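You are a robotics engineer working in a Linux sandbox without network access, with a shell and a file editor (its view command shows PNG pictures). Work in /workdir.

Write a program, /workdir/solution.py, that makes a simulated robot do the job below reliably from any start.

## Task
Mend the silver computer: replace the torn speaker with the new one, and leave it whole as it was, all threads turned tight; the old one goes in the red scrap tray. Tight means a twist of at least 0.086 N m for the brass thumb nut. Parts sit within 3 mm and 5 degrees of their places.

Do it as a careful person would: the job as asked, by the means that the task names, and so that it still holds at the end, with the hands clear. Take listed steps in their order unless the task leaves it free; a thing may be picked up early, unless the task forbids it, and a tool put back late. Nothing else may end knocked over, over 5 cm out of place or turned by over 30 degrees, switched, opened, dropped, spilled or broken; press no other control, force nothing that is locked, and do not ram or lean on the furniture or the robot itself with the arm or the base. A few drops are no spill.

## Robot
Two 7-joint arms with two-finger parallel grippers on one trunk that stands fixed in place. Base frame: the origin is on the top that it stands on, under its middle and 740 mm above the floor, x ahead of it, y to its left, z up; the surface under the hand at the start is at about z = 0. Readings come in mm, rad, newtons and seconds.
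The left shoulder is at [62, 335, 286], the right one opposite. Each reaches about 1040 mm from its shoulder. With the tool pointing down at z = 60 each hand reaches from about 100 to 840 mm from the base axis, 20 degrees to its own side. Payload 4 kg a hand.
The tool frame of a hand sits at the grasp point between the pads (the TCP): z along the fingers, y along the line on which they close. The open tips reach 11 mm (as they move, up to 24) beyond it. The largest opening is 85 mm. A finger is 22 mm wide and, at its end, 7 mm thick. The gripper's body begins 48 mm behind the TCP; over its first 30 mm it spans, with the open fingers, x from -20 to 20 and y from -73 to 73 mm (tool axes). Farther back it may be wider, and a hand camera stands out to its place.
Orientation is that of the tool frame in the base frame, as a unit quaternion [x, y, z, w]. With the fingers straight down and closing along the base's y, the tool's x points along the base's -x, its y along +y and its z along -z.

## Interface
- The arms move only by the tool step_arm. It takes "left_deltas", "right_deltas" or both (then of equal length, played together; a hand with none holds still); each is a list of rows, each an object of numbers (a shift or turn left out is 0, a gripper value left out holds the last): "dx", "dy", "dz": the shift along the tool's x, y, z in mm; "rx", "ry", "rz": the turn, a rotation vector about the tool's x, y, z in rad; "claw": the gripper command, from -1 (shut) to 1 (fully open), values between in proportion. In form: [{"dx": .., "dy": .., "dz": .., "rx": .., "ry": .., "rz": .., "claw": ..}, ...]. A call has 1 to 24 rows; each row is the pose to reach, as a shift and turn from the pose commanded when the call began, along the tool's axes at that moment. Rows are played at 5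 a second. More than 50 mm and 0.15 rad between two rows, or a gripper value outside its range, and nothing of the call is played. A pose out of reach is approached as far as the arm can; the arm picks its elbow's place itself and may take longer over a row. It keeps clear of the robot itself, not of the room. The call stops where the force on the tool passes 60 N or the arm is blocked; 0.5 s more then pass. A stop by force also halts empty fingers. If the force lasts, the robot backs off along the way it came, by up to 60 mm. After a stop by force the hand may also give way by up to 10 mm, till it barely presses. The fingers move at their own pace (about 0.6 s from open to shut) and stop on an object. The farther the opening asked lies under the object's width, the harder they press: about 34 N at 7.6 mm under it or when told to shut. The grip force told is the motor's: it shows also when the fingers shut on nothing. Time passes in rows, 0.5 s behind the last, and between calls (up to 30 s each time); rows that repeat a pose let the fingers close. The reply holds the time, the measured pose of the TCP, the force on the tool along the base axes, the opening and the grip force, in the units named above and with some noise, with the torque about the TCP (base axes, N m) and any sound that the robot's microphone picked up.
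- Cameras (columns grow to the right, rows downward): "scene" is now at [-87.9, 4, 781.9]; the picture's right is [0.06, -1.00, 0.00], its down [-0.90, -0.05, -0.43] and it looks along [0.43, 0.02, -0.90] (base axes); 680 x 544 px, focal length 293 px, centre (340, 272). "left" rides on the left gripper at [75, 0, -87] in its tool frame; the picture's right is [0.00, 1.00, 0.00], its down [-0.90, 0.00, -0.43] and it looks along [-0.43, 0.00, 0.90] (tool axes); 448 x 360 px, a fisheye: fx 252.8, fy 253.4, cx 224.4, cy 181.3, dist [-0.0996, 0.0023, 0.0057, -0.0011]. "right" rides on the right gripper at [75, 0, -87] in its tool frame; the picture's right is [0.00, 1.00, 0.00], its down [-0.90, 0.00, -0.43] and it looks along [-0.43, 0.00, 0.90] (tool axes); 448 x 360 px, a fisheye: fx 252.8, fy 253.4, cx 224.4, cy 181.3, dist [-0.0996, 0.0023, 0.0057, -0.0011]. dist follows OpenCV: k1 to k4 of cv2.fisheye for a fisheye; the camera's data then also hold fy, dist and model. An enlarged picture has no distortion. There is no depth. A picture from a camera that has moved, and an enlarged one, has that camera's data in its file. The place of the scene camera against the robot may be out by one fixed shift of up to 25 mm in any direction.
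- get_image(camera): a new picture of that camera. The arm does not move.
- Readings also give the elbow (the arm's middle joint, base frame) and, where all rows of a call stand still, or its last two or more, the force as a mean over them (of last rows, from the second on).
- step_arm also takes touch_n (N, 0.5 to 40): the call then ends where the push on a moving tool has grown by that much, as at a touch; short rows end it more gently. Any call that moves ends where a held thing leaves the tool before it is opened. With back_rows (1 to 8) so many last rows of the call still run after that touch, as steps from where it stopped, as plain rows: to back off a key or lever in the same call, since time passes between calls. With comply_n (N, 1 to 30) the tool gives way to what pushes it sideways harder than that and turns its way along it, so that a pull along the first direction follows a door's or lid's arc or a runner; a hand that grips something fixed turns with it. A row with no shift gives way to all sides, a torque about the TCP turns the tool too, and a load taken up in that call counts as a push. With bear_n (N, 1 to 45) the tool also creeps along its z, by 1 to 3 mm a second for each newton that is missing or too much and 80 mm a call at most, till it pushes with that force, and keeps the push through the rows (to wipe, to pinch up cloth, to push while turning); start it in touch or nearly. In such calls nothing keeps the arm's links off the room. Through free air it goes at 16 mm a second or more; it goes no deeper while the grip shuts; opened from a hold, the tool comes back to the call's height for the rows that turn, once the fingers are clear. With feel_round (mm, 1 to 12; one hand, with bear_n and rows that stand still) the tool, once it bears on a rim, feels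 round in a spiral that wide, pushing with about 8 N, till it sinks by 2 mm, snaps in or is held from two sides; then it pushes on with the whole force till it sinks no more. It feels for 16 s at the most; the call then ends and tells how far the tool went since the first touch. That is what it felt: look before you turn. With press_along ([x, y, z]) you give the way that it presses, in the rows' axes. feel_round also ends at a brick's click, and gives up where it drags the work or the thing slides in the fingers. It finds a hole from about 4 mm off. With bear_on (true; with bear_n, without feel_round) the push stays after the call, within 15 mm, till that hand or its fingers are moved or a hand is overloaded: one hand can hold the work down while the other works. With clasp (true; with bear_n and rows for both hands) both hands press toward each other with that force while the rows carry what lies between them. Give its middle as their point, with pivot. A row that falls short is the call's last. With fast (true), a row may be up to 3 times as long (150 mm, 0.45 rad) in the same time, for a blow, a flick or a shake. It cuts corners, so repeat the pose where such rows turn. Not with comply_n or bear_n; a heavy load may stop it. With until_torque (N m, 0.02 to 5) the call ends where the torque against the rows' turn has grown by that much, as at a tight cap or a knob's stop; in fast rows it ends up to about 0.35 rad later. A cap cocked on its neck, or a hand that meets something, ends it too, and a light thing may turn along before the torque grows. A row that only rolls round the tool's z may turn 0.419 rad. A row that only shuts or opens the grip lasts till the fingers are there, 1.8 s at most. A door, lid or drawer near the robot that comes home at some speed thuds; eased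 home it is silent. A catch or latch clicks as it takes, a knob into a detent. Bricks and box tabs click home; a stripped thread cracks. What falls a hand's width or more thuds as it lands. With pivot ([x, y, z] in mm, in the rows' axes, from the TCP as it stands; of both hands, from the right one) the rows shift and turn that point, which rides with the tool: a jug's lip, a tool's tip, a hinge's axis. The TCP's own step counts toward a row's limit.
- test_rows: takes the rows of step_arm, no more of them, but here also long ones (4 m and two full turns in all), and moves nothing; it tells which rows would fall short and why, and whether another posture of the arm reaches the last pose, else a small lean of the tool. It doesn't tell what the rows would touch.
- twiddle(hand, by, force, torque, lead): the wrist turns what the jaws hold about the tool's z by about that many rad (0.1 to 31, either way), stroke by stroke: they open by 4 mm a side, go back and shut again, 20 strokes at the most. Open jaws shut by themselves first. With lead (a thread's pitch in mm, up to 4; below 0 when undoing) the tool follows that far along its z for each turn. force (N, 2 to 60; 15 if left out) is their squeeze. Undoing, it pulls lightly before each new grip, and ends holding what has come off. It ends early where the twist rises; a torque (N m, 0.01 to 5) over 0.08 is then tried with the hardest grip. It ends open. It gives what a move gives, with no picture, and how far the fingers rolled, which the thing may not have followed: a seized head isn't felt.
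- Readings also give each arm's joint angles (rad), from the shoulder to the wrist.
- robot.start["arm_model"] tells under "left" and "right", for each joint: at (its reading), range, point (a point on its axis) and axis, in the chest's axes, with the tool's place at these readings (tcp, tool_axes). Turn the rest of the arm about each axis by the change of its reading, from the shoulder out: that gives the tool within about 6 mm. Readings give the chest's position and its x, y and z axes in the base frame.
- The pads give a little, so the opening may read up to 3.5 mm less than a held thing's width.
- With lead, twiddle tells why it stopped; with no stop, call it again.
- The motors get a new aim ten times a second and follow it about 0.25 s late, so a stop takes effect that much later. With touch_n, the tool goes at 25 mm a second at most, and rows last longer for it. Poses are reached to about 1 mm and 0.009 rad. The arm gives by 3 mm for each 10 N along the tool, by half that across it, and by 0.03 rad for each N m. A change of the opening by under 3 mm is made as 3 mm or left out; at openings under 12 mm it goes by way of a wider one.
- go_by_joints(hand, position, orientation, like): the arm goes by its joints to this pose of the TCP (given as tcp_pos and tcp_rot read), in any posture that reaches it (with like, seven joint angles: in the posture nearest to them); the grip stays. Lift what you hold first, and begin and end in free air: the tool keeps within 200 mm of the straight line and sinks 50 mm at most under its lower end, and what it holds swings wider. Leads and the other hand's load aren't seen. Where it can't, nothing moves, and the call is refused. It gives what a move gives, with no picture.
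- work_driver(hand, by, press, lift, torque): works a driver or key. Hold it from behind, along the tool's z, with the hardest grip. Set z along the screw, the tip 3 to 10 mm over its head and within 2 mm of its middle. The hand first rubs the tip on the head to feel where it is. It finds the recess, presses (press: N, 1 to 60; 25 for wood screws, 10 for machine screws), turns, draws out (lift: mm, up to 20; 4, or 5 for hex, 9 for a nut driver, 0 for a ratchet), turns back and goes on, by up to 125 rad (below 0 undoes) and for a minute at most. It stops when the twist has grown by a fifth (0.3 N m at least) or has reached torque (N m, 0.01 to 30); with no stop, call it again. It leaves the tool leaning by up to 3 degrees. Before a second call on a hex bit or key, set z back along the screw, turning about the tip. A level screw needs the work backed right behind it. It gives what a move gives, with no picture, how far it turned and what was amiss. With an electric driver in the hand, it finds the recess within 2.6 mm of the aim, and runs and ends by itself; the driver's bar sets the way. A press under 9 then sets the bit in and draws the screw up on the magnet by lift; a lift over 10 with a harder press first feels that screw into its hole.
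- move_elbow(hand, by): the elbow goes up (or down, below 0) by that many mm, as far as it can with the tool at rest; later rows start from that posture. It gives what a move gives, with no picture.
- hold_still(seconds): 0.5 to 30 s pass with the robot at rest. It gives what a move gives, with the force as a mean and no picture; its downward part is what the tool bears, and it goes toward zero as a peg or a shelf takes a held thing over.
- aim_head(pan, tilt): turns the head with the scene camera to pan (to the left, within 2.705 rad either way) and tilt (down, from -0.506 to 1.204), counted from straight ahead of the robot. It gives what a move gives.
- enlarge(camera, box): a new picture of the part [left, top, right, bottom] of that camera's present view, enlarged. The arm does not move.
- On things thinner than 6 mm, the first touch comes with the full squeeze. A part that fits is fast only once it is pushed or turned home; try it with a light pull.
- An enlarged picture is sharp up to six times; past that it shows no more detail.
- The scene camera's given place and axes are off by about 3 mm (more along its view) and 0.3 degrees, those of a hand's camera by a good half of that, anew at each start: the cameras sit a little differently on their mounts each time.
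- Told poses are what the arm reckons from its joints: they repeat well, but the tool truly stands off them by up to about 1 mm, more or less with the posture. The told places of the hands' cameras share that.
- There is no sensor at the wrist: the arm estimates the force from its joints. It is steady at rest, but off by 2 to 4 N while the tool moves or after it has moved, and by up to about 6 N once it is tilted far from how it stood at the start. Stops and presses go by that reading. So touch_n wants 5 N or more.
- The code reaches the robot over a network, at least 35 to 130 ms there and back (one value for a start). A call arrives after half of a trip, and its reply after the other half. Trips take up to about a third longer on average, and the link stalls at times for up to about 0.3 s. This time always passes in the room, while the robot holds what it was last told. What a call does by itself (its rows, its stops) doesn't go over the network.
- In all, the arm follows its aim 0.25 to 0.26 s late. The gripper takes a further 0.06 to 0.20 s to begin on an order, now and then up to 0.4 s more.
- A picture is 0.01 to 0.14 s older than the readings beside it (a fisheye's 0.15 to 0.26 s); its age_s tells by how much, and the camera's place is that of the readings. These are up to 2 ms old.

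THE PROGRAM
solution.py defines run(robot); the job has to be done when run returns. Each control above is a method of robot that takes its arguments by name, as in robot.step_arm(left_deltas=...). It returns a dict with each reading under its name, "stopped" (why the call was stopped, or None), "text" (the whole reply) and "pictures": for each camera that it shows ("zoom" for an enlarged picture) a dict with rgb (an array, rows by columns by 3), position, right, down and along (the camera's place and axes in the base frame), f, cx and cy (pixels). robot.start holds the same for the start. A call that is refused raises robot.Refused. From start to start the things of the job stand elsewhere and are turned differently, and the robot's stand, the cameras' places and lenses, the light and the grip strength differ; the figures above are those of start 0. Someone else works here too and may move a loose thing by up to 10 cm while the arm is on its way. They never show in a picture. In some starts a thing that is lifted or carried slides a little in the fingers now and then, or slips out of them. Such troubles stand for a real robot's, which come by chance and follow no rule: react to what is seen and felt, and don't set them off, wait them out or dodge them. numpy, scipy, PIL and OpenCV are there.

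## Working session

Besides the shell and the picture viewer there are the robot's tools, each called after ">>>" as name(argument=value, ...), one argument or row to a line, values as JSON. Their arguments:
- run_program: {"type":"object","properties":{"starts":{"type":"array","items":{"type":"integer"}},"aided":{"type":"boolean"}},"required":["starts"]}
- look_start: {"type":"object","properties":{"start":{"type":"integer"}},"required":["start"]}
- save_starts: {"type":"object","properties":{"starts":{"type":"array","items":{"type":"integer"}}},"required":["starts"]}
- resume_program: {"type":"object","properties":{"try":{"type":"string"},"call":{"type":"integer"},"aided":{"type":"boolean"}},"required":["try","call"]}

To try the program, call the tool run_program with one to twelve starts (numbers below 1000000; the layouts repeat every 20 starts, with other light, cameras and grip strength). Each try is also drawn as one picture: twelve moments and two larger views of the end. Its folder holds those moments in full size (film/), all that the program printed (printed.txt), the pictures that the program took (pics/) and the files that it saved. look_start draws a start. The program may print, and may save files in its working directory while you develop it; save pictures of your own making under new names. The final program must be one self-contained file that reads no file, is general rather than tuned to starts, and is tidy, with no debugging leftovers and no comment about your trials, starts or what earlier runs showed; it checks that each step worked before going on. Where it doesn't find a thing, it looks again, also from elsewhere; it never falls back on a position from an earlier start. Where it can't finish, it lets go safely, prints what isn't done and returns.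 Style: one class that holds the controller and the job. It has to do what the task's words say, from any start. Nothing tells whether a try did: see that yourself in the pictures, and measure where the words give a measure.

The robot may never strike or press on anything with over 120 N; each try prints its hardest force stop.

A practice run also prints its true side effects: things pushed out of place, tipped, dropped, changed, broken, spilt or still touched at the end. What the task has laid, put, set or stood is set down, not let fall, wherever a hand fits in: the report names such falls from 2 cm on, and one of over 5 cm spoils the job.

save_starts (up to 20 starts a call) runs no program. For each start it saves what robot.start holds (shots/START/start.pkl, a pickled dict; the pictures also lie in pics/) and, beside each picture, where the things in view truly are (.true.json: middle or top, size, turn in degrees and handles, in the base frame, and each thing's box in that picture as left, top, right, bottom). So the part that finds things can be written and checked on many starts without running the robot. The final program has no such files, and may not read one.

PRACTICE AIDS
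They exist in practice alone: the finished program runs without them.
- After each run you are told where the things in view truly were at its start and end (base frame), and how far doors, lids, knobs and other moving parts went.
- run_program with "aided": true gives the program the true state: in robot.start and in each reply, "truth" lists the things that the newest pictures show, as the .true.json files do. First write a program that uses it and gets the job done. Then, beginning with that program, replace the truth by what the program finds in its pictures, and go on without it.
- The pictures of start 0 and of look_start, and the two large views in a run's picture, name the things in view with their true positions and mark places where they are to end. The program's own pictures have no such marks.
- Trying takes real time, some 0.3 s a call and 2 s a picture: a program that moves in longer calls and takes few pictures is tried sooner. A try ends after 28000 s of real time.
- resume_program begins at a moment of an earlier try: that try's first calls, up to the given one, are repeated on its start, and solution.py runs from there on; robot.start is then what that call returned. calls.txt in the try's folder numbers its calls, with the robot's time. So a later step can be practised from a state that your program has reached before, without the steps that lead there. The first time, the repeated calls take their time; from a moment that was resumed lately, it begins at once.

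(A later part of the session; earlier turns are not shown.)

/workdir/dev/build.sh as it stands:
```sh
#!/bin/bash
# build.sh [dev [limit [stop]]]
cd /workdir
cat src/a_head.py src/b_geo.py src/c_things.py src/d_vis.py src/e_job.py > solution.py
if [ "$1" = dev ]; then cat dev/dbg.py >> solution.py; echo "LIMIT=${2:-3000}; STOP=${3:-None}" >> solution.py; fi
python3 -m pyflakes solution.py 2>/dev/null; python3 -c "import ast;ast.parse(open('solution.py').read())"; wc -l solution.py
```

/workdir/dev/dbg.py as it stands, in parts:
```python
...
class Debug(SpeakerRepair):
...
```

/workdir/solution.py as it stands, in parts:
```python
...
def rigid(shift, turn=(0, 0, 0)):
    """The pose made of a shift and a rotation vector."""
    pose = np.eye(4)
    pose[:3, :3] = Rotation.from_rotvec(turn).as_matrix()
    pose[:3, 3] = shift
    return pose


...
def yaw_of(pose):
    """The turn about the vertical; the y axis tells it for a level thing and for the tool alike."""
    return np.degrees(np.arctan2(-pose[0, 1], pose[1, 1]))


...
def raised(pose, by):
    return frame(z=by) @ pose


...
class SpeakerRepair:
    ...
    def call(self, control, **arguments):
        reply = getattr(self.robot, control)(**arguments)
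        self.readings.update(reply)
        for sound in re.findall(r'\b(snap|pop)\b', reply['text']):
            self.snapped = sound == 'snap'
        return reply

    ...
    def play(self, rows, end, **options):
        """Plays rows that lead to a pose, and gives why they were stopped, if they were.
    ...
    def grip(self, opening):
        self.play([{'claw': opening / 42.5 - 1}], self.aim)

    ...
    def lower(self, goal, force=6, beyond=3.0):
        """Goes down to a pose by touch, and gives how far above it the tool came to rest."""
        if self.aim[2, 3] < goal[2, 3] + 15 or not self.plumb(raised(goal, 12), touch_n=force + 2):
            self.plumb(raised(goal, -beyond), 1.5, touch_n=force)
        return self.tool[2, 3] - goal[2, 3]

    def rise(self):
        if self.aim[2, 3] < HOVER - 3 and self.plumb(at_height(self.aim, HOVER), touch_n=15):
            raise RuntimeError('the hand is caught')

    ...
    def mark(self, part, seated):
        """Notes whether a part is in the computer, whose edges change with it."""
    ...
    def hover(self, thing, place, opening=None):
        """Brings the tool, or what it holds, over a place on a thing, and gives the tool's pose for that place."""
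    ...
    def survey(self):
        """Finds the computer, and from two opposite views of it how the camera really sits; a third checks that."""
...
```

>>> run_program(
  starts=[100,101,102,104,106,107,109,113,115,116,118,119],
  aided=false,
)

```text
start 100: the program ran to its end; ended at 976 s after 379 calls; force stops 0; side effects: none; picture: runs/029_start100/film.png
truly, at the start (base frame, mm): new speaker middle [220.0, -143.0, 14.0], turned -144.0 degrees; speaker bracket middle [251.0, 130.0, 30.0], turned -90.0 degrees; brass thumb nut middle [203.0, 130.0, 33.0], turned -90.0 degrees; brass thumb nut middle [299.0, 130.0, 33.0], turned -90.0 degrees; green speaker guard middle [266.0, 61.0, 23.0], turned -90.0 degrees; white speaker link middle [287.0, 183.0, 30.0], turned -90.0 degrees; torn speaker middle [253.0, 115.0, 20.0], turned -90.0 degrees; red scrap tray top [436.0, -141.0, 12.0], turned -90.0 degrees; red scrap tray middle [436.0, -141.0, 18.0], turned -90.0 degrees; silver computer middle [309.0, 189.0, 22.0], turned -90.0 degrees; repair work board middle [351.0, 159.0, 4.0], turned -90.0 degrees; speaker leaflet middle [630.0, 207.0, 133.0], turned -90.0 degrees
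truly, at the end (base frame, mm): new speaker middle [254.0, 114.0, 20.0], turned -89.0 degrees; speaker bracket middle [252.0, 129.0, 30.0], turned -90.0 degrees; brass thumb nut middle [204.0, 130.0, 33.0], turned 86.0 degrees; brass thumb nut middle [300.0, 130.0, 33.0], turned 171.0 degrees; green speaker guard middle [268.0, 61.0, 23.0], turned -90.0 degrees; white speaker link middle [288.0, 183.0, 30.0], turned -90.0 degrees; torn speaker middle [430.0, -140.0, 18.0], turned -89.0 degrees; red scrap tray top [436.0, -141.0, 12.0], turned -90.0 degrees; red scrap tray middle [436.0, -141.0, 18.0], turned -90.0 degrees; purple cloth middle [375.0, 710.0, 14.0], its own corners [[258.0, 761.0, 12.0], [280.0, 651.0, 1.0], [426.0, 612.0, 1.0], [464.0, 821.0, 1.0]], 34% lying open
The speaker is replaced.

start 101: the program ran to its end; ended at 957 s after 385 calls; force stops 0; side effects: none; picture: runs/029_start101/film.png
truly, at the start (base frame, mm): new speaker middle [173.0, -146.0, 14.0], turned 160.0 degrees; speaker bracket middle [201.0, 130.0, 30.0], turned -90.0 degrees; brass thumb nut middle [153.0, 130.0, 33.0], turned -90.0 degrees; brass thumb nut middle [249.0, 130.0, 33.0], turned -90.0 degrees; green speaker guard middle [216.0, 61.0, 23.0], turned -90.0 degrees; white speaker link middle [237.0, 183.0, 30.0], turned -90.0 degrees; torn speaker middle [203.0, 115.0, 20.0], turned -90.0 degrees; red scrap tray top [386.0, -141.0, 12.0], turned -90.0 degrees; speaker leaflet middle [567.0, 170.0, 133.0], turned -90.0 degrees; red scrap tray middle [386.0, -141.0, 18.0], turned -90.0 degrees; silver computer middle [259.0, 189.0, 22.0], turned -90.0 degrees; repair work board middle [301.0, 159.0, 4.0], turned -90.0 degrees
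truly, at the end (base frame, mm): new speaker middle [203.0, 115.0, 20.0], turned -90.0 degrees; speaker bracket middle [201.0, 130.0, 30.0], turned -90.0 degrees; brass thumb nut middle [153.0, 130.0, 33.0], turned 85.0 degrees; brass thumb nut middle [249.0, 131.0, 33.0], turned 152.0 degrees; green speaker guard middle [216.0, 61.0, 23.0], turned -90.0 degrees; white speaker link middle [237.0, 183.0, 30.0], turned -90.0 degrees; torn speaker middle [380.0, -140.0, 18.0], turned -89.0 degrees; red scrap tray top [386.0, -141.0, 12.0], turned -90.0 degrees; red scrap tray middle [386.0, -141.0, 18.0], turned -90.0 degrees; purple cloth middle [325.0, 710.0, 14.0], its own corners [[207.0, 761.0, 12.0], [230.0, 652.0, 1.0], [376.0, 612.0, 1.0], [414.0, 821.0, 1.0]], 34% lying open; speaker leaflet middle [567.0, 170.0, 133.0], turned -90.0 degrees
The speaker is replaced.

start 102: the program ran to its end; ended at 954 s after 354 calls; force stops 0; side effects: none; picture: runs/029_start102/film.png
truly, at the start (base frame, mm): new speaker middle [240.0, -178.0, 14.0], turned 48.0 degrees; speaker bracket middle [251.0, 130.0, 30.0], turned -90.0 degrees; brass thumb nut middle [203.0, 130.0, 33.0], turned -90.0 degrees; brass thumb nut middle [299.0, 130.0, 33.0], turned -90.0 degrees; green speaker guard middle [266.0, 61.0, 23.0], turned -90.0 degrees; white speaker link middle [287.0, 183.0, 30.0], turned -90.0 degrees; torn speaker middle [253.0, 115.0, 20.0], turned -90.0 degrees; red scrap tray top [436.0, -141.0, 12.0], turned -90.0 degrees; red scrap tray middle [436.0, -141.0, 18.0], turned -90.0 degrees; silver computer middle [309.0, 189.0, 22.0], turned -90.0 degrees; repair work board middle [351.0, 159.0, 4.0], turned -90.0 degrees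; speaker leaflet middle [625.0, 197.0, 133.0], turned -89.0 degrees
truly, at the end (base frame, mm): new speaker middle [255.0, 113.0, 20.0], turned -90.0 degrees; speaker bracket middle [252.0, 129.0, 30.0], turned -90.0 degrees; brass thumb nut middle [204.0, 129.0, 33.0], turned 76.0 degrees; brass thumb nut middle [300.0, 130.0, 33.0], turned 171.0 degrees; green speaker guard middle [267.0, 60.0, 23.0], turned -90.0 degrees; white speaker link middle [288.0, 183.0, 30.0], turned -89.0 degrees; torn speaker middle [431.0, -140.0, 18.0], turned -90.0 degrees; red scrap tray top [436.0, -141.0, 12.0], turned -90.0 degrees; red scrap tray middle [436.0, -141.0, 18.0], turned -90.0 degrees; purple cloth middle [375.0, 710.0, 14.0], its own corners [[257.0, 761.0, 12.0], [280.0, 652.0, 1.0], [426.0, 612.0, 1.0], [464.0, 821.0, 1.0]], 34% lying open
The speaker is replaced.

start 104: the program ran to its end; ended at 986 s after 369 calls; force stops 0; side effects: none; picture: runs/029_start104/film.png
truly, at the start (base frame, mm): new speaker middle [153.0, -98.0, 14.0], turned -74.0 degrees; speaker bracket middle [201.0, 180.0, 30.0], turned -90.0 degrees; brass thumb nut middle [153.0, 180.0, 33.0], turned -90.0 degrees; brass thumb nut middle [249.0, 180.0, 33.0], turned -90.0 degrees; green speaker guard middle [216.0, 111.0, 23.0], turned -90.0 degrees; white speaker link middle [237.0, 233.0, 30.0], turned -90.0 degrees; torn speaker middle [203.0, 165.0, 20.0], turned -90.0 degrees; red scrap tray top [386.0, -91.0, 12.0], turned -90.0 degrees; speaker leaflet middle [575.0, 245.0, 133.0], turned -88.0 degrees; red scrap tray middle [386.0, -91.0, 18.0], turned -90.0 degrees; repair work board middle [301.0, 209.0, 4.0], turned -90.0 degrees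; silver computer middle [259.0, 239.0, 22.0], turned -90.0 degrees
truly, at the end (base frame, mm): new speaker middle [205.0, 164.0, 20.0], turned -90.0 degrees; speaker bracket middle [203.0, 180.0, 30.0], turned -90.0 degrees; brass thumb nut middle [155.0, 180.0, 33.0], turned 83.0 degrees; brass thumb nut middle [251.0, 180.0, 33.0], turned 139.0 degrees; green speaker guard middle [218.0, 111.0, 23.0], turned -90.0 degrees; white speaker link middle [239.0, 233.0, 30.0], turned -90.0 degrees; torn speaker middle [380.0, -90.0, 18.0], turned -89.0 degrees; red scrap tray top [386.0, -91.0, 12.0], turned -90.0 degrees; red scrap tray middle [386.0, -91.0, 18.0], turned -90.0 degrees; purple cloth middle [325.0, 760.0, 14.0], its own corners [[208.0, 811.0, 12.0], [230.0, 701.0, 1.0], [376.0, 662.0, 1.0], [414.0, 871.0, 1.0]], 34% lying open; speaker leaflet middle [575.0, 245.0, 133.0], turned -88.0 degrees
The speaker is replaced.

start 106: the program ran to its end; ended at 954 s after 365 calls; force stops 0; side effects: none; picture: runs/029_start106/film.png
truly, at the start (base frame, mm): new speaker middle [198.0, -134.0, 14.0], turned -71.0 degrees; speaker bracket middle [251.0, 130.0, 30.0], turned -90.0 degrees; brass thumb nut middle [203.0, 130.0, 33.0], turned -90.0 degrees; brass thumb nut middle [299.0, 130.0, 33.0], turned -90.0 degrees; green speaker guard middle [266.0, 61.0, 23.0], turned -90.0 degrees; white speaker link middle [287.0, 183.0, 30.0], turned -90.0 degrees; torn speaker middle [253.0, 115.0, 20.0], turned -90.0 degrees; red scrap tray top [436.0, -141.0, 12.0], turned -90.0 degrees; red scrap tray middle [436.0, -141.0, 18.0], turned -90.0 degrees; speaker leaflet middle [617.0, 170.0, 133.0], turned -90.0 degrees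; silver computer middle [309.0, 189.0, 22.0], turned -90.0 degrees; repair work board middle [351.0, 159.0, 4.0], turned -90.0 degrees; purple cloth middle [375.0, 710.0, 14.0], its own corners [[257.0, 761.0, 12.0], [280.0, 652.0, 1.0], [426.0, 612.0, 1.0], [464.0, 821.0, 1.0]], 34% lying open
truly, at the end (base frame, mm): new speaker middle [254.0, 113.0, 20.0], turned -89.0 degrees; speaker bracket middle [252.0, 129.0, 30.0], turned -90.0 degrees; brass thumb nut middle [204.0, 129.0, 33.0], turned 84.0 degrees; brass thumb nut middle [300.0, 130.0, 33.0], turned 150.0 degrees; green speaker guard middle [267.0, 60.0, 23.0], turned -90.0 degrees; white speaker link middle [288.0, 182.0, 30.0], turned -90.0 degrees; torn speaker middle [430.0, -140.0, 18.0], turned -89.0 degrees; red scrap tray top [436.0, -141.0, 12.0], turned -90.0 degrees; red scrap tray middle [436.0, -141.0, 18.0], turned -90.0 degrees; purple cloth middle [375.0, 710.0, 14.0], its own corners [[257.0, 761.0, 12.0], [280.0, 652.0, 1.0], [426.0, 612.0, 1.0], [464.0, 821.0, 1.0]], 34% lying open
The speaker is replaced.

start 107: the program ran to its end; ended at 1129 s after 461 calls; force stops 0; side effects: none; picture: runs/029_start107/film.png
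truly, at the start (base frame, mm): new speaker middle [191.0, -172.0, 14.0], turned 110.0 degrees; speaker bracket middle [201.0, 130.0, 30.0], turned -90.0 degrees; brass thumb nut middle [153.0, 130.0, 33.0], turned -90.0 degrees; brass thumb nut middle [249.0, 130.0, 33.0], turned -90.0 degrees; green speaker guard middle [216.0, 61.0, 23.0], turned -90.0 degrees; white speaker link middle [237.0, 183.0, 30.0], turned -90.0 degrees; torn speaker middle [203.0, 115.0, 20.0], turned -90.0 degrees; red scrap tray top [386.0, -141.0, 12.0], turned -90.0 degrees; speaker leaflet middle [567.0, 170.0, 133.0], turned -90.0 degrees; red scrap tray middle [386.0, -141.0, 18.0], turned -90.0 degrees; silver computer middle [259.0, 189.0, 22.0], turned -90.0 degrees; repair work board middle [301.0, 159.0, 4.0], turned -90.0 degrees
truly, at the end (base frame, mm): new speaker middle [204.0, 115.0, 20.0], turned -89.0 degrees; speaker bracket middle [202.0, 129.0, 30.0], turned -90.0 degrees; green speaker guard middle [217.0, 61.0, 23.0], turned -90.0 degrees; white speaker link middle [238.0, 183.0, 30.0], turned -90.0 degrees; torn speaker middle [381.0, -137.0, 18.0], turned -89.0 degrees; red scrap tray top [386.0, -140.0, 12.0], turned -90.0 degrees; red scrap tray middle [386.0, -140.0, 18.0], turned -90.0 degrees; purple cloth middle [325.0, 710.0, 14.0], its own corners [[207.0, 761.0, 12.0], [230.0, 652.0, 1.0], [376.0, 612.0, 1.0], [414.0, 821.0, 1.0]], 34% lying open; speaker leaflet middle [567.0, 170.0, 133.0], turned -90.0 degrees
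Trouble: the new speaker slipped out of the fingers.
Trouble: the link slipped out of the fingers.
Trouble: what was taken for the link has neither its label nor its contacts.
Trouble: the link had to be dragged clear.
The speaker is replaced.

start 109: the program ran to its end; ended at 942 s after 348 calls; force stops 0; side effects: none; picture: runs/029_start109/film.png
truly, at the start (base frame, mm): new speaker middle [267.0, -129.0, 14.0], turned -99.0 degrees; speaker bracket middle [251.0, 130.0, 30.0], turned -90.0 degrees; brass thumb nut middle [203.0, 130.0, 33.0], turned -90.0 degrees; brass thumb nut middle [299.0, 130.0, 33.0], turned -90.0 degrees; green speaker guard middle [266.0, 61.0, 23.0], turned -90.0 degrees; white speaker link middle [287.0, 183.0, 30.0], turned -90.0 degrees; torn speaker middle [253.0, 115.0, 20.0], turned -90.0 degrees; red scrap tray top [436.0, -141.0, 12.0], turned -90.0 degrees; red scrap tray middle [436.0, -141.0, 18.0], turned -90.0 degrees; speaker leaflet middle [622.0, 167.0, 133.0], turned -90.0 degrees; silver computer middle [309.0, 189.0, 22.0], turned -90.0 degrees; repair work board middle [351.0, 159.0, 4.0], turned -90.0 degrees
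truly, at the end (base frame, mm): new speaker middle [254.0, 114.0, 20.0], turned -90.0 degrees; speaker bracket middle [251.0, 129.0, 30.0], turned -90.0 degrees; brass thumb nut middle [203.0, 130.0, 33.0], turned 83.0 degrees; brass thumb nut middle [299.0, 130.0, 33.0], turned 163.0 degrees; green speaker guard middle [266.0, 61.0, 23.0], turned -90.0 degrees; white speaker link middle [287.0, 183.0, 30.0], turned -90.0 degrees; torn speaker middle [430.0, -141.0, 18.0], turned -89.0 degrees; red scrap tray top [436.0, -141.0, 12.0], turned -90.0 degrees; red scrap tray middle [436.0, -141.0, 18.0], turned -90.0 degrees; purple cloth middle [375.0, 710.0, 14.0], its own corners [[257.0, 761.0, 12.0], [280.0, 652.0, 1.0], [426.0, 612.0, 1.0], [464.0, 821.0, 1.0]], 34% lying open
The speaker is replaced.

start 113: the program ran to its end; ended at 950 s after 363 calls; force stops 0; side effects: none; picture: runs/029_start113/film.png
truly, at the start (base frame, mm): new speaker middle [227.0, -131.0, 14.0], turned 49.0 degrees; speaker bracket middle [251.0, 130.0, 30.0], turned -90.0 degrees; brass thumb nut middle [203.0, 130.0, 33.0], turned -90.0 degrees; brass thumb nut middle [299.0, 130.0, 33.0], turned -90.0 degrees; green speaker guard middle [266.0, 61.0, 23.0], turned -90.0 degrees; white speaker link middle [287.0, 183.0, 30.0], turned -90.0 degrees; torn speaker middle [253.0, 115.0, 20.0], turned -90.0 degrees; red scrap tray top [436.0, -141.0, 12.0], turned -90.0 degrees; red scrap tray middle [436.0, -141.0, 18.0], turned -90.0 degrees; speaker leaflet middle [624.0, 77.0, 133.0], turned -91.0 degrees; silver computer middle [309.0, 189.0, 22.0], turned -90.0 degrees; repair work board middle [351.0, 159.0, 4.0], turned -90.0 degrees
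truly, at the end (base frame, mm): new speaker middle [254.0, 114.0, 20.0], turned -90.0 degrees; speaker bracket middle [252.0, 129.0, 30.0], turned -90.0 degrees; brass thumb nut middle [204.0, 130.0, 33.0], turned 82.0 degrees; brass thumb nut middle [300.0, 130.0, 33.0], turned 150.0 degrees; green speaker guard middle [267.0, 61.0, 23.0], turned -90.0 degrees; white speaker link middle [288.0, 183.0, 30.0], turned -90.0 degrees; torn speaker middle [431.0, -140.0, 18.0], turned -90.0 degrees; red scrap tray top [436.0, -141.0, 12.0], turned -90.0 degrees; red scrap tray middle [436.0, -141.0, 18.0], turned -90.0 degrees; speaker leaflet middle [624.0, 77.0, 133.0], turned -91.0 degrees; purple cloth middle [375.0, 710.0, 14.0], its own corners [[258.0, 761.0, 12.0], [280.0, 651.0, 1.0], [426.0, 612.0, 1.0], [464.0, 821.0, 1.0]], 34% lying open
The speaker is replaced.

start 115: the program ran to its end; ended at 1025 s after 391 calls; force stops 0; side effects: none; picture: runs/029_start115/film.png
truly, at the start (base frame, mm): new speaker middle [249.0, -183.0, 14.0], turned -90.0 degrees; speaker bracket middle [201.0, 80.0, 30.0], turned -90.0 degrees; brass thumb nut middle [153.0, 80.0, 33.0], turned -90.0 degrees; brass thumb nut middle [249.0, 80.0, 33.0], turned -90.0 degrees; green speaker guard middle [216.0, 11.0, 23.0], turned -90.0 degrees; white speaker link middle [237.0, 133.0, 30.0], turned -90.0 degrees; torn speaker middle [203.0, 65.0, 20.0], turned -90.0 degrees; red scrap tray top [386.0, -191.0, 12.0], turned -90.0 degrees; speaker leaflet middle [578.0, 123.0, 133.0], turned -91.0 degrees; repair work board middle [301.0, 109.0, 4.0], turned -90.0 degrees; silver computer middle [259.0, 139.0, 22.0], turned -90.0 degrees;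 red scrap tray middle [386.0, -191.0, 18.0], turned -90.0 degrees
truly, at the end (base frame, mm): new speaker middle [204.0, 65.0, 20.0], turned -90.0 degrees; speaker bracket middle [202.0, 80.0, 30.0], turned -90.0 degrees; brass thumb nut middle [154.0, 80.0, 33.0], turned 78.0 degrees; brass thumb nut middle [250.0, 81.0, 33.0], turned 132.0 degrees; green speaker guard middle [217.0, 12.0, 23.0], turned -90.0 degrees; white speaker link middle [238.0, 134.0, 30.0], turned -90.0 degrees; torn speaker middle [381.0, -189.0, 18.0], turned -90.0 degrees; red scrap tray top [386.0, -190.0, 12.0], turned -90.0 degrees; red scrap tray middle [386.0, -190.0, 18.0], turned -90.0 degrees; purple cloth middle [325.0, 660.0, 14.0], its own corners [[207.0, 711.0, 12.0], [230.0, 602.0, 1.0], [376.0, 562.0, 1.0], [414.0, 771.0, 1.0]], 34% lying open; speaker leaflet middle [578.0, 123.0, 133.0], turned -91.0 degrees
Trouble: the new speaker is not where it was.
The speaker is replaced.

start 116: the program ran to its end; ended at 957 s after 394 calls; force stops 0; side effects: none; picture: runs/029_start116/film.png
truly, at the start (base frame, mm): new speaker middle [244.0, -155.0, 14.0], turned 59.0 degrees; speaker bracket middle [251.0, 130.0, 30.0], turned -90.0 degrees; brass thumb nut middle [203.0, 130.0, 33.0], turned -90.0 degrees; brass thumb nut middle [299.0, 130.0, 33.0], turned -90.0 degrees; green speaker guard middle [266.0, 61.0, 23.0], turned -90.0 degrees; white speaker link middle [287.0, 183.0, 30.0], turned -90.0 degrees; torn speaker middle [253.0, 115.0, 20.0], turned -90.0 degrees; red scrap tray top [436.0, -141.0, 12.0], turned -90.0 degrees; speaker leaflet middle [627.0, 158.0, 133.0], turned -89.0 degrees; silver computer middle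 [309.0, 189.0, 22.0], turned -90.0 degrees; repair work board middle [351.0, 159.0, 4.0], turned -90.0 degrees; red scrap tray middle [436.0, -141.0, 18.0], turned -90.0 degrees
truly, at the end (base frame, mm): new speaker middle [254.0, 114.0, 20.0], turned -90.0 degrees; speaker bracket middle [252.0, 130.0, 30.0], turned -90.0 degrees; brass thumb nut middle [204.0, 130.0, 33.0], turned 82.0 degrees; brass thumb nut middle [300.0, 130.0, 33.0], turned 141.0 degrees; green speaker guard middle [267.0, 61.0, 23.0], turned -90.0 degrees; white speaker link middle [287.0, 183.0, 30.0], turned -90.0 degrees; torn speaker middle [431.0, -140.0, 18.0], turned -90.0 degrees; red scrap tray top [436.0, -141.0, 12.0], turned -90.0 degrees; red scrap tray middle [436.0, -141.0, 18.0], turned -90.0 degrees; purple cloth middle [375.0, 710.0, 14.0], its own corners [[257.0, 761.0, 12.0], [280.0, 652.0, 1.0], [426.0, 612.0, 1.0], [464.0, 821.0, 1.0]], 34% lying open; speaker leaflet middle [627.0, 158.0, 133.0], turned -89.0 degrees
Trouble: the guard slipped out of the fingers.
Trouble: the guard is not where it was.
The speaker is replaced.

start 118: the program ran to its end; ended at 1012 s after 382 calls; force stops 0; side effects: none; picture: runs/029_start118/film.png
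truly, at the start (base frame, mm): new speaker middle [171.0, -198.0, 14.0], turned 78.0 degrees; speaker bracket middle [201.0, 80.0, 30.0], turned -90.0 degrees; brass thumb nut middle [153.0, 80.0, 33.0], turned -90.0 degrees; brass thumb nut middle [249.0, 80.0, 33.0], turned -90.0 degrees; green speaker guard middle [216.0, 11.0, 23.0], turned -90.0 degrees; white speaker link middle [237.0, 133.0, 30.0], turned -90.0 degrees; torn speaker middle [203.0, 65.0, 20.0], turned -90.0 degrees; red scrap tray top [386.0, -191.0, 12.0], turned -90.0 degrees; red scrap tray middle [386.0, -191.0, 18.0], turned -90.0 degrees; speaker leaflet middle [574.0, 117.0, 133.0], turned -90.0 degrees; repair work board middle [301.0, 109.0, 4.0], turned -90.0 degrees; silver computer middle [259.0, 139.0, 22.0], turned -90.0 degrees
truly, at the end (base frame, mm): new speaker middle [204.0, 64.0, 20.0], turned -89.0 degrees; speaker bracket middle [202.0, 79.0, 30.0], turned -90.0 degrees; brass thumb nut middle [154.0, 79.0, 33.0], turned 81.0 degrees; brass thumb nut middle [250.0, 80.0, 33.0], turned 128.0 degrees; green speaker guard middle [217.0, 11.0, 23.0], turned -90.0 degrees; white speaker link middle [238.0, 133.0, 30.0], turned -89.0 degrees; torn speaker middle [380.0, -190.0, 18.0], turned -89.0 degrees; red scrap tray top [386.0, -191.0, 12.0], turned -90.0 degrees; red scrap tray middle [386.0, -191.0, 18.0], turned -90.0 degrees; purple cloth middle [325.0, 660.0, 14.0], its own corners [[208.0, 711.0, 12.0], [230.0, 601.0, 1.0], [376.0, 562.0, 1.0], [414.0, 771.0, 1.0]], 34% lying open; speaker leaflet middle [574.0, 117.0, 133.0], turned -90.0 degrees
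Trouble: the fingers did not close on the near thumb nut.
The speaker is replaced.

start 119: the program ran to its end; ended at 1018 s after 363 calls; force stops 0; side effects: none; picture: runs/029_start119/film.png
truly, at the start (base frame, mm): new speaker middle [249.0, -183.0, 14.0], turned -90.0 degrees; speaker bracket middle [201.0, 80.0, 30.0], turned -90.0 degrees; brass thumb nut middle [153.0, 80.0, 33.0], turned -90.0 degrees; brass thumb nut middle [249.0, 80.0, 33.0], turned -90.0 degrees; green speaker guard middle [216.0, 11.0, 23.0], turned -90.0 degrees; white speaker link middle [237.0, 133.0, 30.0], turned -90.0 degrees; torn speaker middle [203.0, 65.0, 20.0], turned -90.0 degrees; red scrap tray top [386.0, -191.0, 12.0], turned -90.0 degrees; speaker leaflet middle [576.0, 188.0, 133.0], turned -90.0 degrees; red scrap tray middle [386.0, -191.0, 18.0], turned -90.0 degrees; silver computer middle [259.0, 139.0, 22.0], turned -90.0 degrees; repair work board middle [301.0, 109.0, 4.0], turned -90.0 degrees
truly, at the end (base frame, mm): new speaker middle [204.0, 64.0, 20.0], turned -90.0 degrees; speaker bracket middle [202.0, 79.0, 30.0], turned -90.0 degrees; brass thumb nut middle [154.0, 80.0, 33.0], turned 67.0 degrees; brass thumb nut middle [250.0, 80.0, 33.0], turned 123.0 degrees; green speaker guard middle [217.0, 11.0, 23.0], turned -90.0 degrees; white speaker link middle [238.0, 133.0, 30.0], turned -90.0 degrees; torn speaker middle [381.0, -190.0, 18.0], turned -89.0 degrees; red scrap tray top [386.0, -191.0, 12.0], turned -90.0 degrees; red scrap tray middle [386.0, -191.0, 18.0], turned -90.0 degrees; purple cloth middle [325.0, 660.0, 14.0], its own corners [[207.0, 711.0, 12.0], [230.0, 602.0, 1.0], [376.0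, 562.0, 1.0], [414.0, 771.0, 1.0]], 34% lying open
The speaker is replaced.
```

View /workdir/runs/029_start107/film.png

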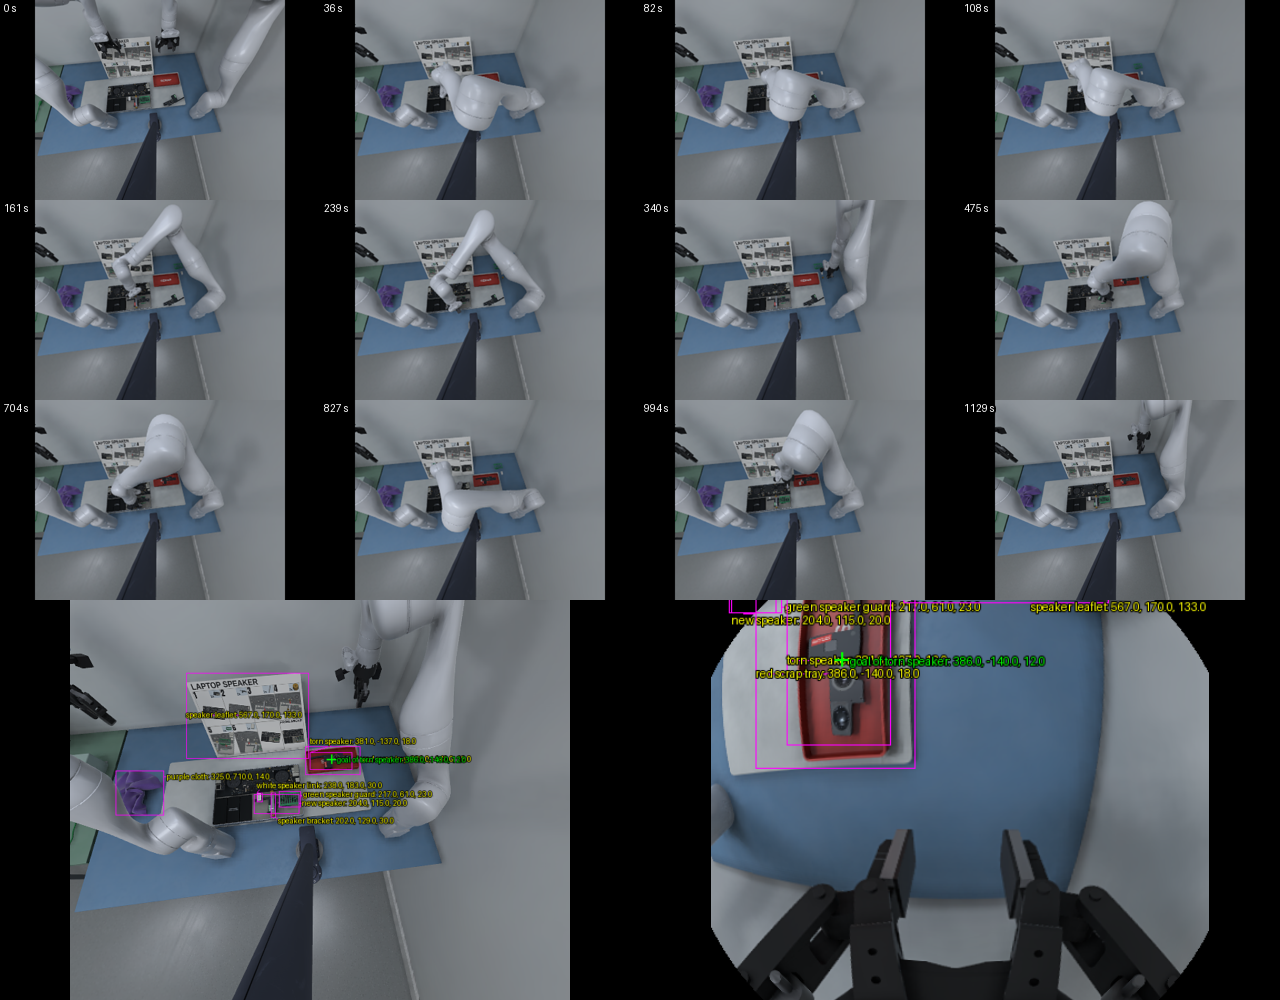

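```bash
cd /workdir; cp solution.py old/solution_029.py; cp -r src old/src_029; ls runs/029_start107 runs/029_start107/film; ls runs/029_start107/pics | tail -5; head -5 runs/029_start107/calls.txt; grep -n twiddle runs/029_start107/calls.txt | cut -c1-400
```

```text
runs/029_start107:
calls.txt
film
film.png
pics
printed.txt
solution.py

runs/029_start107/film:
00_0s.png
01_36s.png
02_82s.png
03_108s.png
04_161s.png
05_239s.png
06_340s.png
07_475s.png
08_704s.png
09_827s.png
10_994s.png
11_1129s.png
501_right.png
506_right.json
506_right.png
513_right.json
513_right.png
1 1.2 s step_arm
2 6.2 s step_arm
3 7.0 s step_arm
4 7.8 s move_elbow
5 11.6 s step_arm
309:309 703.7 s twiddle
310:310 715.0 s twiddle
357:357 883.0 s twiddle
358:358 893.9 s twiddle
```

```bash
cd /workdir; cat > dev/last.py <<'E'
import sys,glob,cv2,numpy as np,os
run=sys.argv[1]; tiles=[]
for d in sorted(glob.glob(f'runs/{run}_start*')):
    p=sorted(glob.glob(d+'/pics/*_right.png'),key=lambda s:int(os.path.basename(s).split('_')[0]))
    im=cv2.imread(p[-1])[0:300,0:448].copy()
    cv2.putText(im,d.split('start')[1]+' '+os.path.basename(p[-1]),(60,20),0,0.5,(0,255,255),1); tiles.append(im)
while len(tiles)%3: tiles.append(tiles[0]*0)
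cv2.imwrite('pics/m1.png',np.vstack([np.hstack(tiles[i:i+3]) for i in range(0,len(tiles),3)]))
E
rm -f pics/m1.png; python3 dev/last.py 029; for d in runs/029_*; do echo $d $(grep twiddle $d/calls.txt | awk '{printf "%s ",$2}'); done
```

```text
runs/029_start100 651.1 689.2 700.5 868.7 880.0
runs/029_start101 664.5 675.5 848.5 859.0
runs/029_start102 588.6 650.5 661.4 804.3 847.1 857.9
runs/029_start104 665.3 675.9 805.4 877.0 889.0
runs/029_start106 641.4 652.5 770.9 848.8 860.0
runs/029_start107 703.7 715.0 883.0 893.9
runs/029_start109 592.2 642.6 653.5 833.9 845.1
runs/029_start113 620.6 658.7 669.8 837.6 857.1
runs/029_start115 685.8 735.6 746.9 913.7 933.6
runs/029_start116 629.6 640.6 812.2 823.4
runs/029_start118 679.2 690.5 793.4 861.1 912.9 923.8
runs/029_start119 615.2 674.5 697.9 708.9 838.1 903.3 913.9
```

View /workdir/pics/m1.png

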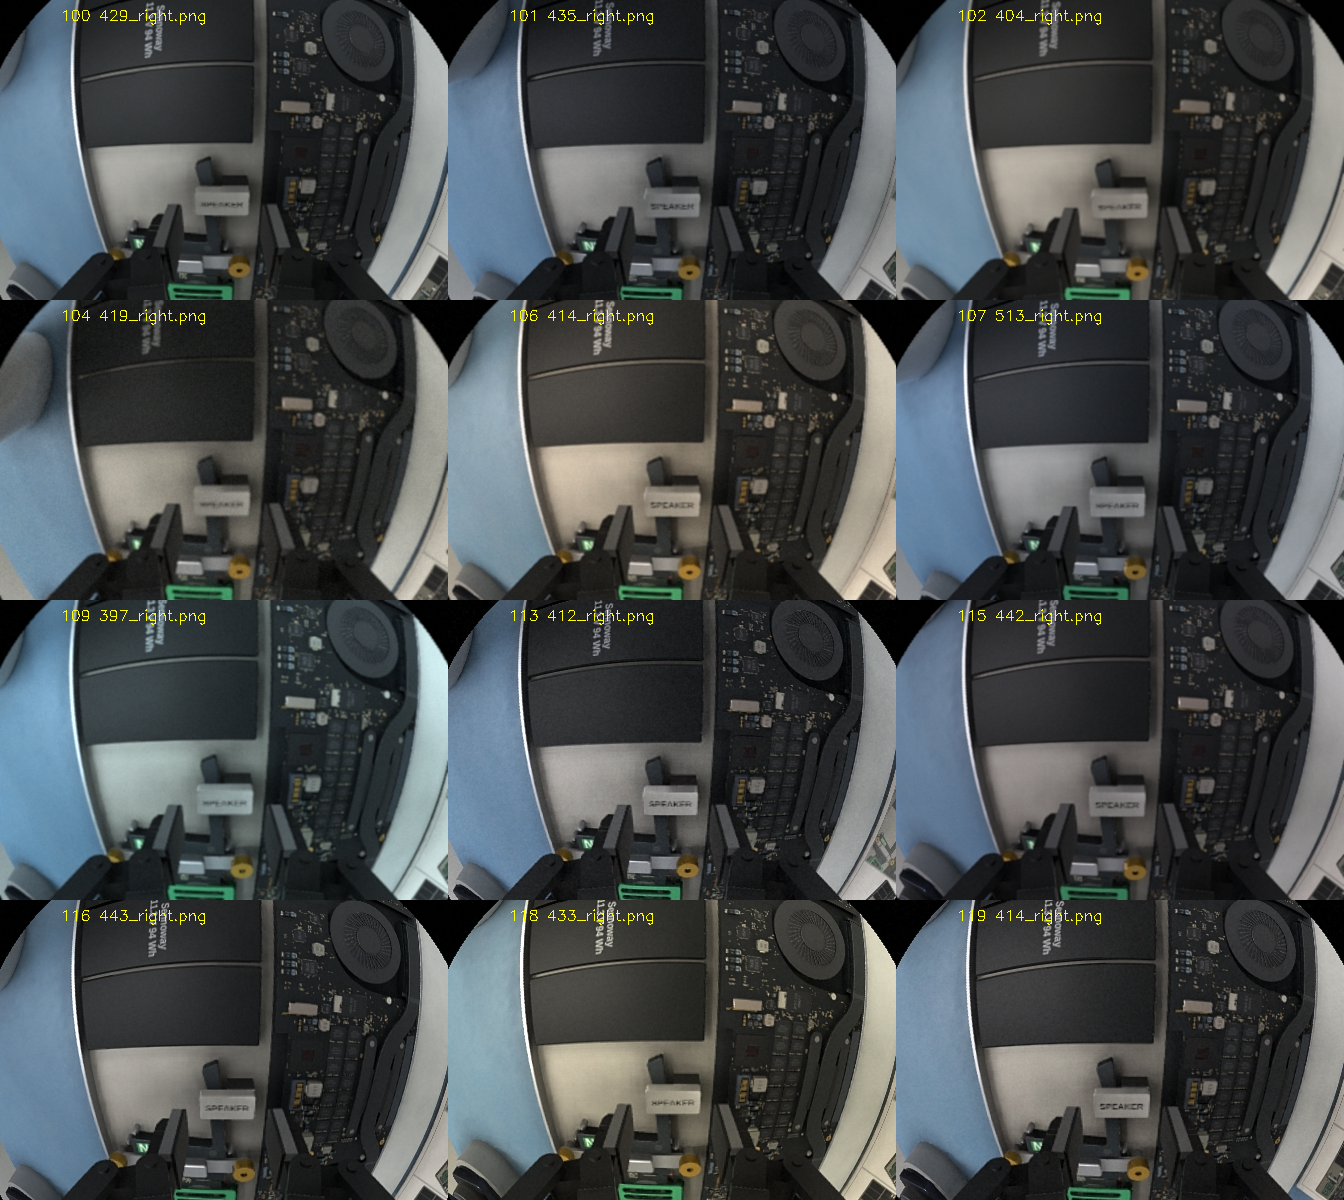

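```bash
cd /workdir; ls runs | sed 's/_.*//' | uniq | tr '\n' ' '; echo; grep -h twidd runs/022_*/log.txt | sed 's/.*J[-0-9,]* //' | cut -c1-330 | sort | uniq -c | sort -rn | head -30; ls dev
```

```text
002 003 004 005 006 007 008 009 010 011 012 013 014 015 016 017 018 019 020 021 022 023 024 025 026 027 028 029 
     19 fingers rolled: 13.998|strokes: 6
     15 fingers rolled: 0.035|strokes: 2|stopped: the twist at the wrist rose to the torque asked for
      5 fingers rolled: 13.998|strokes: 5
      3 fingers rolled: 0.017|strokes: 2|stopped: the twist at the wrist rose to the torque asked for
      1 fingers rolled: 8.657|strokes: 5|stopped: the twist at the wrist rose to the torque asked for
      1 fingers rolled: 8.43|strokes: 6|stopped: the twist at the wrist rose to the torque asked for
      1 fingers rolled: 7.505|strokes: 5|stopped: the twist at the wrist rose to the torque asked for
      1 fingers rolled: 7.156|strokes: 5|stopped: the twist at the wrist rose to the torque asked for
      1 fingers rolled: 6.632|strokes: 4|stopped: the twist at the wrist rose to the torque asked for
      1 fingers rolled: 6.51|strokes: 5|stopped: the twist at the wrist rose to the torque asked for
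      1 fingers rolled: 6.44|strokes: 6|stopped: the twist at the wrist rose to the torque asked for
      1 fingers rolled: 6.405|strokes: 6|stopped: the twist at the wrist rose to the torque asked for
      1 fingers rolled: 6.144|strokes: 5|stopped: the twist at the wrist rose to the torque asked for
      1 fingers rolled: 4.835|strokes: 4|stopped: the twist at the wrist rose to the torque asked for
      1 fingers rolled: 3.578|strokes: 3|stopped: the twist at the wrist rose to the torque asked for
      1 fingers rolled: 3.281|strokes: 3|stopped: the twist at the wrist rose to the torque asked for
      1 fingers rolled: 2.67|strokes: 3|stopped: the twist at the wrist rose to the torque asked for
      1 fingers rolled: 13.998|strokes: 7
      1 fingers rolled: 13.753|strokes: 7
      1 fingers rolled: 13.526|strokes: 6|stopped: the twist at the wrist rose to the torque asked for
      1 fingers rolled: 13.456|strokes: 6
      1 fingers rolled: 10.402|strokes: 6|stopped: the twist at the wrist rose to the torque asked for
      1 fingers rolled: 10.297|strokes: 6|stopped: the twist at the wrist rose to the torque asked for
      1 fingers rolled: 10.001|strokes: 6|stopped: the twist at the wrist rose to the torque asked for
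      1 fingers rolled: 1.239|strokes: 3|stopped: the twist at the wrist rose to the torque asked for
      1 fingers rolled: 1.082|strokes: 2|stopped: the twist at the wrist rose to the torque asked for
      1 fingers rolled: 1.065|strokes: 3|stopped: the twist at the wrist rose to the torque asked for
      1 fingers rolled: 0.716|strokes: 2|stopped: the twist at the wrist rose to the torque asked for
      1 fingers rolled: 0.297|strokes: 2|stopped: the twist at the wrist rose to the torque asked for
      1 fingers rolled: 0.192|strokes: 2|stopped: the twist at the wrist rose to the torque asked for
an.py
ba.pkl
ba.py
build.sh
dbg.py
e1.py
e10.py
e11.py
e12.py
e13.py
e14.py
e15.py
e16.py
e17.py
e2.py
e3.py
e4.py
e5.py
e6.py
e7.py
e8.py
e9.py
ed.py
exp.sh
ins.py
last.py
lay.py
lf.sh
lg.sh
lib.py
ll.sh
mont.py
spec0.py
t1.py
t10.py
t11.py
t12.py
t13.py
t14.py
t2.py
t3.py
t4.py
t5.py
t6.py
t7.py
t8.py
t9.py
tk.py
v1.py
v2.py
v3.py
v4.py
v5.py
```

```bash
cd /workdir; cat dev/exp.sh; tail -3 runs/029_start100/calls.txt; cat > dev/e18.py <<'E'

def run(robot):
    l = robot.get_image(camera='left')['pictures']['left']
    r = robot.get_image(camera='right')
    robot.start = {**r, 'pictures': {'left': l, 'right': r['pictures']['right']}}
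    d = Debug(robot); d.hand = 'right'; d.aim = d.tool
    d.old.seated = False; d.mark(d.new, True)
    d.survey()
    def yaws():
        t = robot.get_image(camera='right').get('truth') or []
        return [(x['centre'][0], x['centre'][2], x['yaw']) for x in t if 'nut' in x['name'] and 'centre' in x]
    for nut in d.nuts:
        nut.hold = nut.holds[0]
        goal = d.hover(d.computer, nut.seat @ nut.hold.pose, nut.hold.opening)
        print(nut.name, 'before', yaws())
        d.lower(raised(goal, 0.5), beyond=0)
        d.grip(0)
        m0 = d.call('hold_still', seconds=1)['right_moment'][2]
        for k in range(8):
            d.play([{'rz': 0.004}] * 3, d.aim @ rigid((0, 0, 0), (0, 0, 0.004)))
            m = d.call('hold_still', seconds=0.5)['right_moment'][2]
            print('  tighten', k, round(m - m0, 3), round(yaw_of(d.tool), 2))
            if abs(m - m0) > 0.1: break
        d.grip(24); d.rise()
        print(nut.name, 'after', yaws())
        d.lower(raised(goal, 0.5), beyond=0)
        d.grip(0)
        m0 = d.call('hold_still', seconds=1)['right_moment'][2]
        for k in range(8):
            d.play([{'rz': -0.005}] * 3, d.aim @ rigid((0, 0, 0), (0, 0, -0.005)))
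            m = d.call('hold_still', seconds=0.5)['right_moment'][2]
            print('  loosen', k, round(m - m0, 3), round(yaw_of(d.tool), 2))
        d.grip(24); d.rise()
        print(nut.name, 'after', yaws())
E
dev/build.sh dev 1500; cat dev/e18.py >> solution.py
```

```text
#!/bin/bash
cd /workdir; dev/build.sh dev ${2:-900} "'exp'" >/dev/null; cat dev/$1.py >> solution.py; python3 -m pyflakes solution.py 2>/dev/null; python3 -c "import ast;ast.parse(open('solution.py').read())"
377 970.5 s get_image
378 972.0 s step_arm
379 976.4 s step_arm
1386 solution.py
```

>>> resume_program(
  try="runs/029_start100",
  call=379,
  aided=true,
)

```text
start 100: the program crashed; ended at 977 s after 2 calls; force stops 0; side effects: none; picture: runs/030_start100/film.png
truly, at the start (base frame, mm): new speaker middle [220.0, -143.0, 14.0], turned -144.0 degrees; speaker bracket middle [251.0, 130.0, 30.0], turned -90.0 degrees; brass thumb nut middle [203.0, 130.0, 33.0], turned -90.0 degrees; brass thumb nut middle [299.0, 130.0, 33.0], turned -90.0 degrees; green speaker guard middle [266.0, 61.0, 23.0], turned -90.0 degrees; white speaker link middle [287.0, 183.0, 30.0], turned -90.0 degrees; torn speaker middle [253.0, 115.0, 20.0], turned -90.0 degrees; red scrap tray top [436.0, -141.0, 12.0], turned -90.0 degrees; red scrap tray middle [436.0, -141.0, 18.0], turned -90.0 degrees; silver computer middle [309.0, 189.0, 22.0], turned -90.0 degrees; repair work board middle [351.0, 159.0, 4.0], turned -90.0 degrees; speaker leaflet middle [630.0, 207.0, 133.0], turned -90.0 degrees
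truly, at the end (base frame, mm): new speaker middle [254.0, 114.0, 20.0], turned -89.0 degrees; speaker bracket middle [252.0, 129.0, 30.0], turned -90.0 degrees; brass thumb nut middle [204.0, 130.0, 33.0], turned 86.0 degrees; brass thumb nut middle [300.0, 130.0, 33.0], turned 171.0 degrees; green speaker guard middle [268.0, 61.0, 23.0], turned -90.0 degrees; white speaker link middle [288.0, 183.0, 30.0], turned -90.0 degrees; torn speaker middle [430.0, -140.0, 18.0], turned -89.0 degrees; red scrap tray top [436.0, -141.0, 12.0], turned -90.0 degrees; red scrap tray middle [436.0, -141.0, 18.0], turned -90.0 degrees; purple cloth middle [375.0, 710.0, 14.0], its own corners [[258.0, 761.0, 12.0], [280.0, 651.0, 1.0], [426.0, 612.0, 1.0], [464.0, 821.0, 1.0]], 34% lying open
Traceback (most recent call last):
  File "solution.py", line 1392, in run
    d = Debug(robot); d.hand = 'right'; d.aim = d.tool
  File "solution.py", line 1310, in __init__
    super().__init__(robot)
    ~~~~~~~~~~~~~~~~^^^^^^^
  File "solution.py", line 571, in __init__
    self.told_mounts = {hand: inv(self.tool_of(hand)) @ camera_of(robot.start['pictures'][hand])
                                  ~~~~~~~~~~~~^^^^^^
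  File "solution.py", line 598, in tool_of
    return rigid(self.readings[hand + '_tcp_pos'], Rotation.from_quat(self.readings[hand + '_tcp_rot']).as_rotvec())
                 ~~~~~~~~~~~~~^^^^^^^^^^^^^^^^^^^
KeyError: 'left_tcp_pos'
```

```bash
cd /workdir; sed -i "s/robot.start = {\*\*r, /robot.start = {**robot.start, **robot.hold_still(seconds=0.5), /" dev/e18.py; dev/build.sh dev 1500; cat dev/e18.py >> solution.py; grep -n "robot.start =" solution.py
```

```text
1386 solution.py
1391:    robot.start = {**robot.start, **robot.hold_still(seconds=0.5), 'pictures': {'left': l, 'right': r['pictures']['right']}}
```

>>> resume_program(
  try="runs/029_start100",
  call=379,
  aided=true,
)

```text
start 100: the program ran to its end; ended at 1101 s after 102 calls; force stops 0; side effects: none; picture: runs/031_start100/film.png
truly, at the start (base frame, mm): new speaker middle [220.0, -143.0, 14.0], turned -144.0 degrees; speaker bracket middle [251.0, 130.0, 30.0], turned -90.0 degrees; brass thumb nut middle [203.0, 130.0, 33.0], turned -90.0 degrees; brass thumb nut middle [299.0, 130.0, 33.0], turned -90.0 degrees; green speaker guard middle [266.0, 61.0, 23.0], turned -90.0 degrees; white speaker link middle [287.0, 183.0, 30.0], turned -90.0 degrees; torn speaker middle [253.0, 115.0, 20.0], turned -90.0 degrees; red scrap tray top [436.0, -141.0, 12.0], turned -90.0 degrees; red scrap tray middle [436.0, -141.0, 18.0], turned -90.0 degrees; silver computer middle [309.0, 189.0, 22.0], turned -90.0 degrees; repair work board middle [351.0, 159.0, 4.0], turned -90.0 degrees; speaker leaflet middle [630.0, 207.0, 133.0], turned -90.0 degrees
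truly, at the end (base frame, mm): new speaker middle [254.0, 114.0, 20.0], turned -89.0 degrees; speaker bracket middle [252.0, 129.0, 30.0], turned -90.0 degrees; brass thumb nut middle [204.0, 130.0, 33.0], turned 86.0 degrees; brass thumb nut middle [300.0, 130.0, 33.0], turned 167.0 degrees; green speaker guard middle [268.0, 61.0, 23.0], turned -90.0 degrees; white speaker link middle [288.0, 183.0, 30.0], turned -90.0 degrees; torn speaker middle [430.0, -140.0, 18.0], turned -89.0 degrees; red scrap tray top [436.0, -141.0, 12.0], turned -90.0 degrees; repair work board middle [351.0, 159.0, 4.0], turned -90.0 degrees; silver computer middle [310.0, 189.0, 22.0], turned -90.0 degrees; red scrap tray middle [436.0, -141.0, 18.0], turned -90.0 degrees; speaker leaflet middle [630.0, 207.0, 133.0], turned -90.0 degrees; purple cloth middle [375.0, 710.0, 14.0], its own corners [[258.0, 761.0, 12.0], [280.0, 651.0, 1.0], [426.0, 612.0, 1.0], [464.0, 821.0, 1.0]], 34% lying open
near thumb nut before [(204.0, 33.0, 86.0), (300.0, 33.0, 171.0)]
  tighten 0 0.06 -89.84
  tighten 1 0.08 -90.32
  tighten 2 0.11 -90.32
near thumb nut after [(204.0, 33.0, 86.0), (300.0, 33.0, 171.0)]
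  loosen 0 0.13 -89.51
  loosen 1 0.19 -89.51
  loosen 2 0.05 -88.87
  loosen 3 0.09 -88.87
  loosen 4 0.12 -88.3
  loosen 5 -0.01 -88.3
  loosen 6 0.15 -87.73
  loosen 7 0.01 -87.73
near thumb nut after [(204.0, 33.0, 86.0), (300.0, 33.0, 171.0)]
far thumb nut before [(204.0, 33.0, 86.0), (300.0, 33.0, 171.0)]
  tighten 0 0.03 -89.84
  tighten 1 0.04 -89.84
  tighten 2 0.02 -90.33
  tighten 3 0.02 -90.41
  tighten 4 0.08 -90.81
  tighten 5 0.02 -91.21
  tighten 6 -0.01 -91.21
  tighten 7 0.03 -91.62
far thumb nut after [(204.0, 33.0, 86.0), (300.0, 33.0, 169.0)]
  loosen 0 0.05 -89.35
  loosen 1 0.01 -89.35
  loosen 2 0.12 -88.79
  loosen 3 0.04 -88.79
  loosen 4 0.14 -88.38
  loosen 5 0.14 -88.38
  loosen 6 0.14 -87.73
  loosen 7 0.01 -87.25
far thumb nut after [(204.0, 33.0, 86.0), (300.0, 33.0, 167.0)]
```

```bash
cd /workdir; grep -l -i "twiddle\|moment" dev/e*.py; grep -n -i "twiddle\|moment" dev/e[0-9].py dev/e1[0-7].py | cut -c1-220; for d in runs/00* runs/01[0-4]*; do n=$(grep -c twiddle $d/calls.txt); [ $n -gt 0 ] && echo $d $n; done | head -30
```

```text
dev/e1.py
dev/e12.py
dev/e18.py
dev/e5.py
dev/e6.py
dev/e9.py
dev/e1.py:10:    d.call('twiddle',hand='right',by=14,force=18); d.aim=d.tool
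dev/e1.py:11:    d.call('twiddle',hand='right',by=14,force=18); d.aim=d.tool
dev/e5.py:10:            d.call('twiddle',hand=h,by=-20,lead=-0.7,force=25); d.show(h,'tw'); print(time.time()-t, d.r['right_joint angles'])
dev/e6.py:36:    d.call('twiddle',hand=h,by=10,lead=0.7,force=15,torque=0.12); d.show(h,'tw'); print(time.time()-t, d.r['right_joint angles'])
dev/e9.py:45:        t=time.time(); d.call('twiddle',hand=h,by=14,lead=0.7,force=15,torque=0.13); d.show(h,'tw'); print(time.time()-t); d.things('nut','computer')
dev/e12.py:6:        t=time.time(); r=d.call('twiddle',hand=h,**kw)
dev/e12.py:7:        print(kw,round(time.time()-t),'|',' '.join(l for l in r['text'].split('\n') if not l.startswith(('left','right_','right j','chest','head','time')))[:200], r['right_moment'], round(d.yaw(d.pose(h)[1])
runs/008_start0 3
runs/009_start0 1
runs/012_start0 2
```

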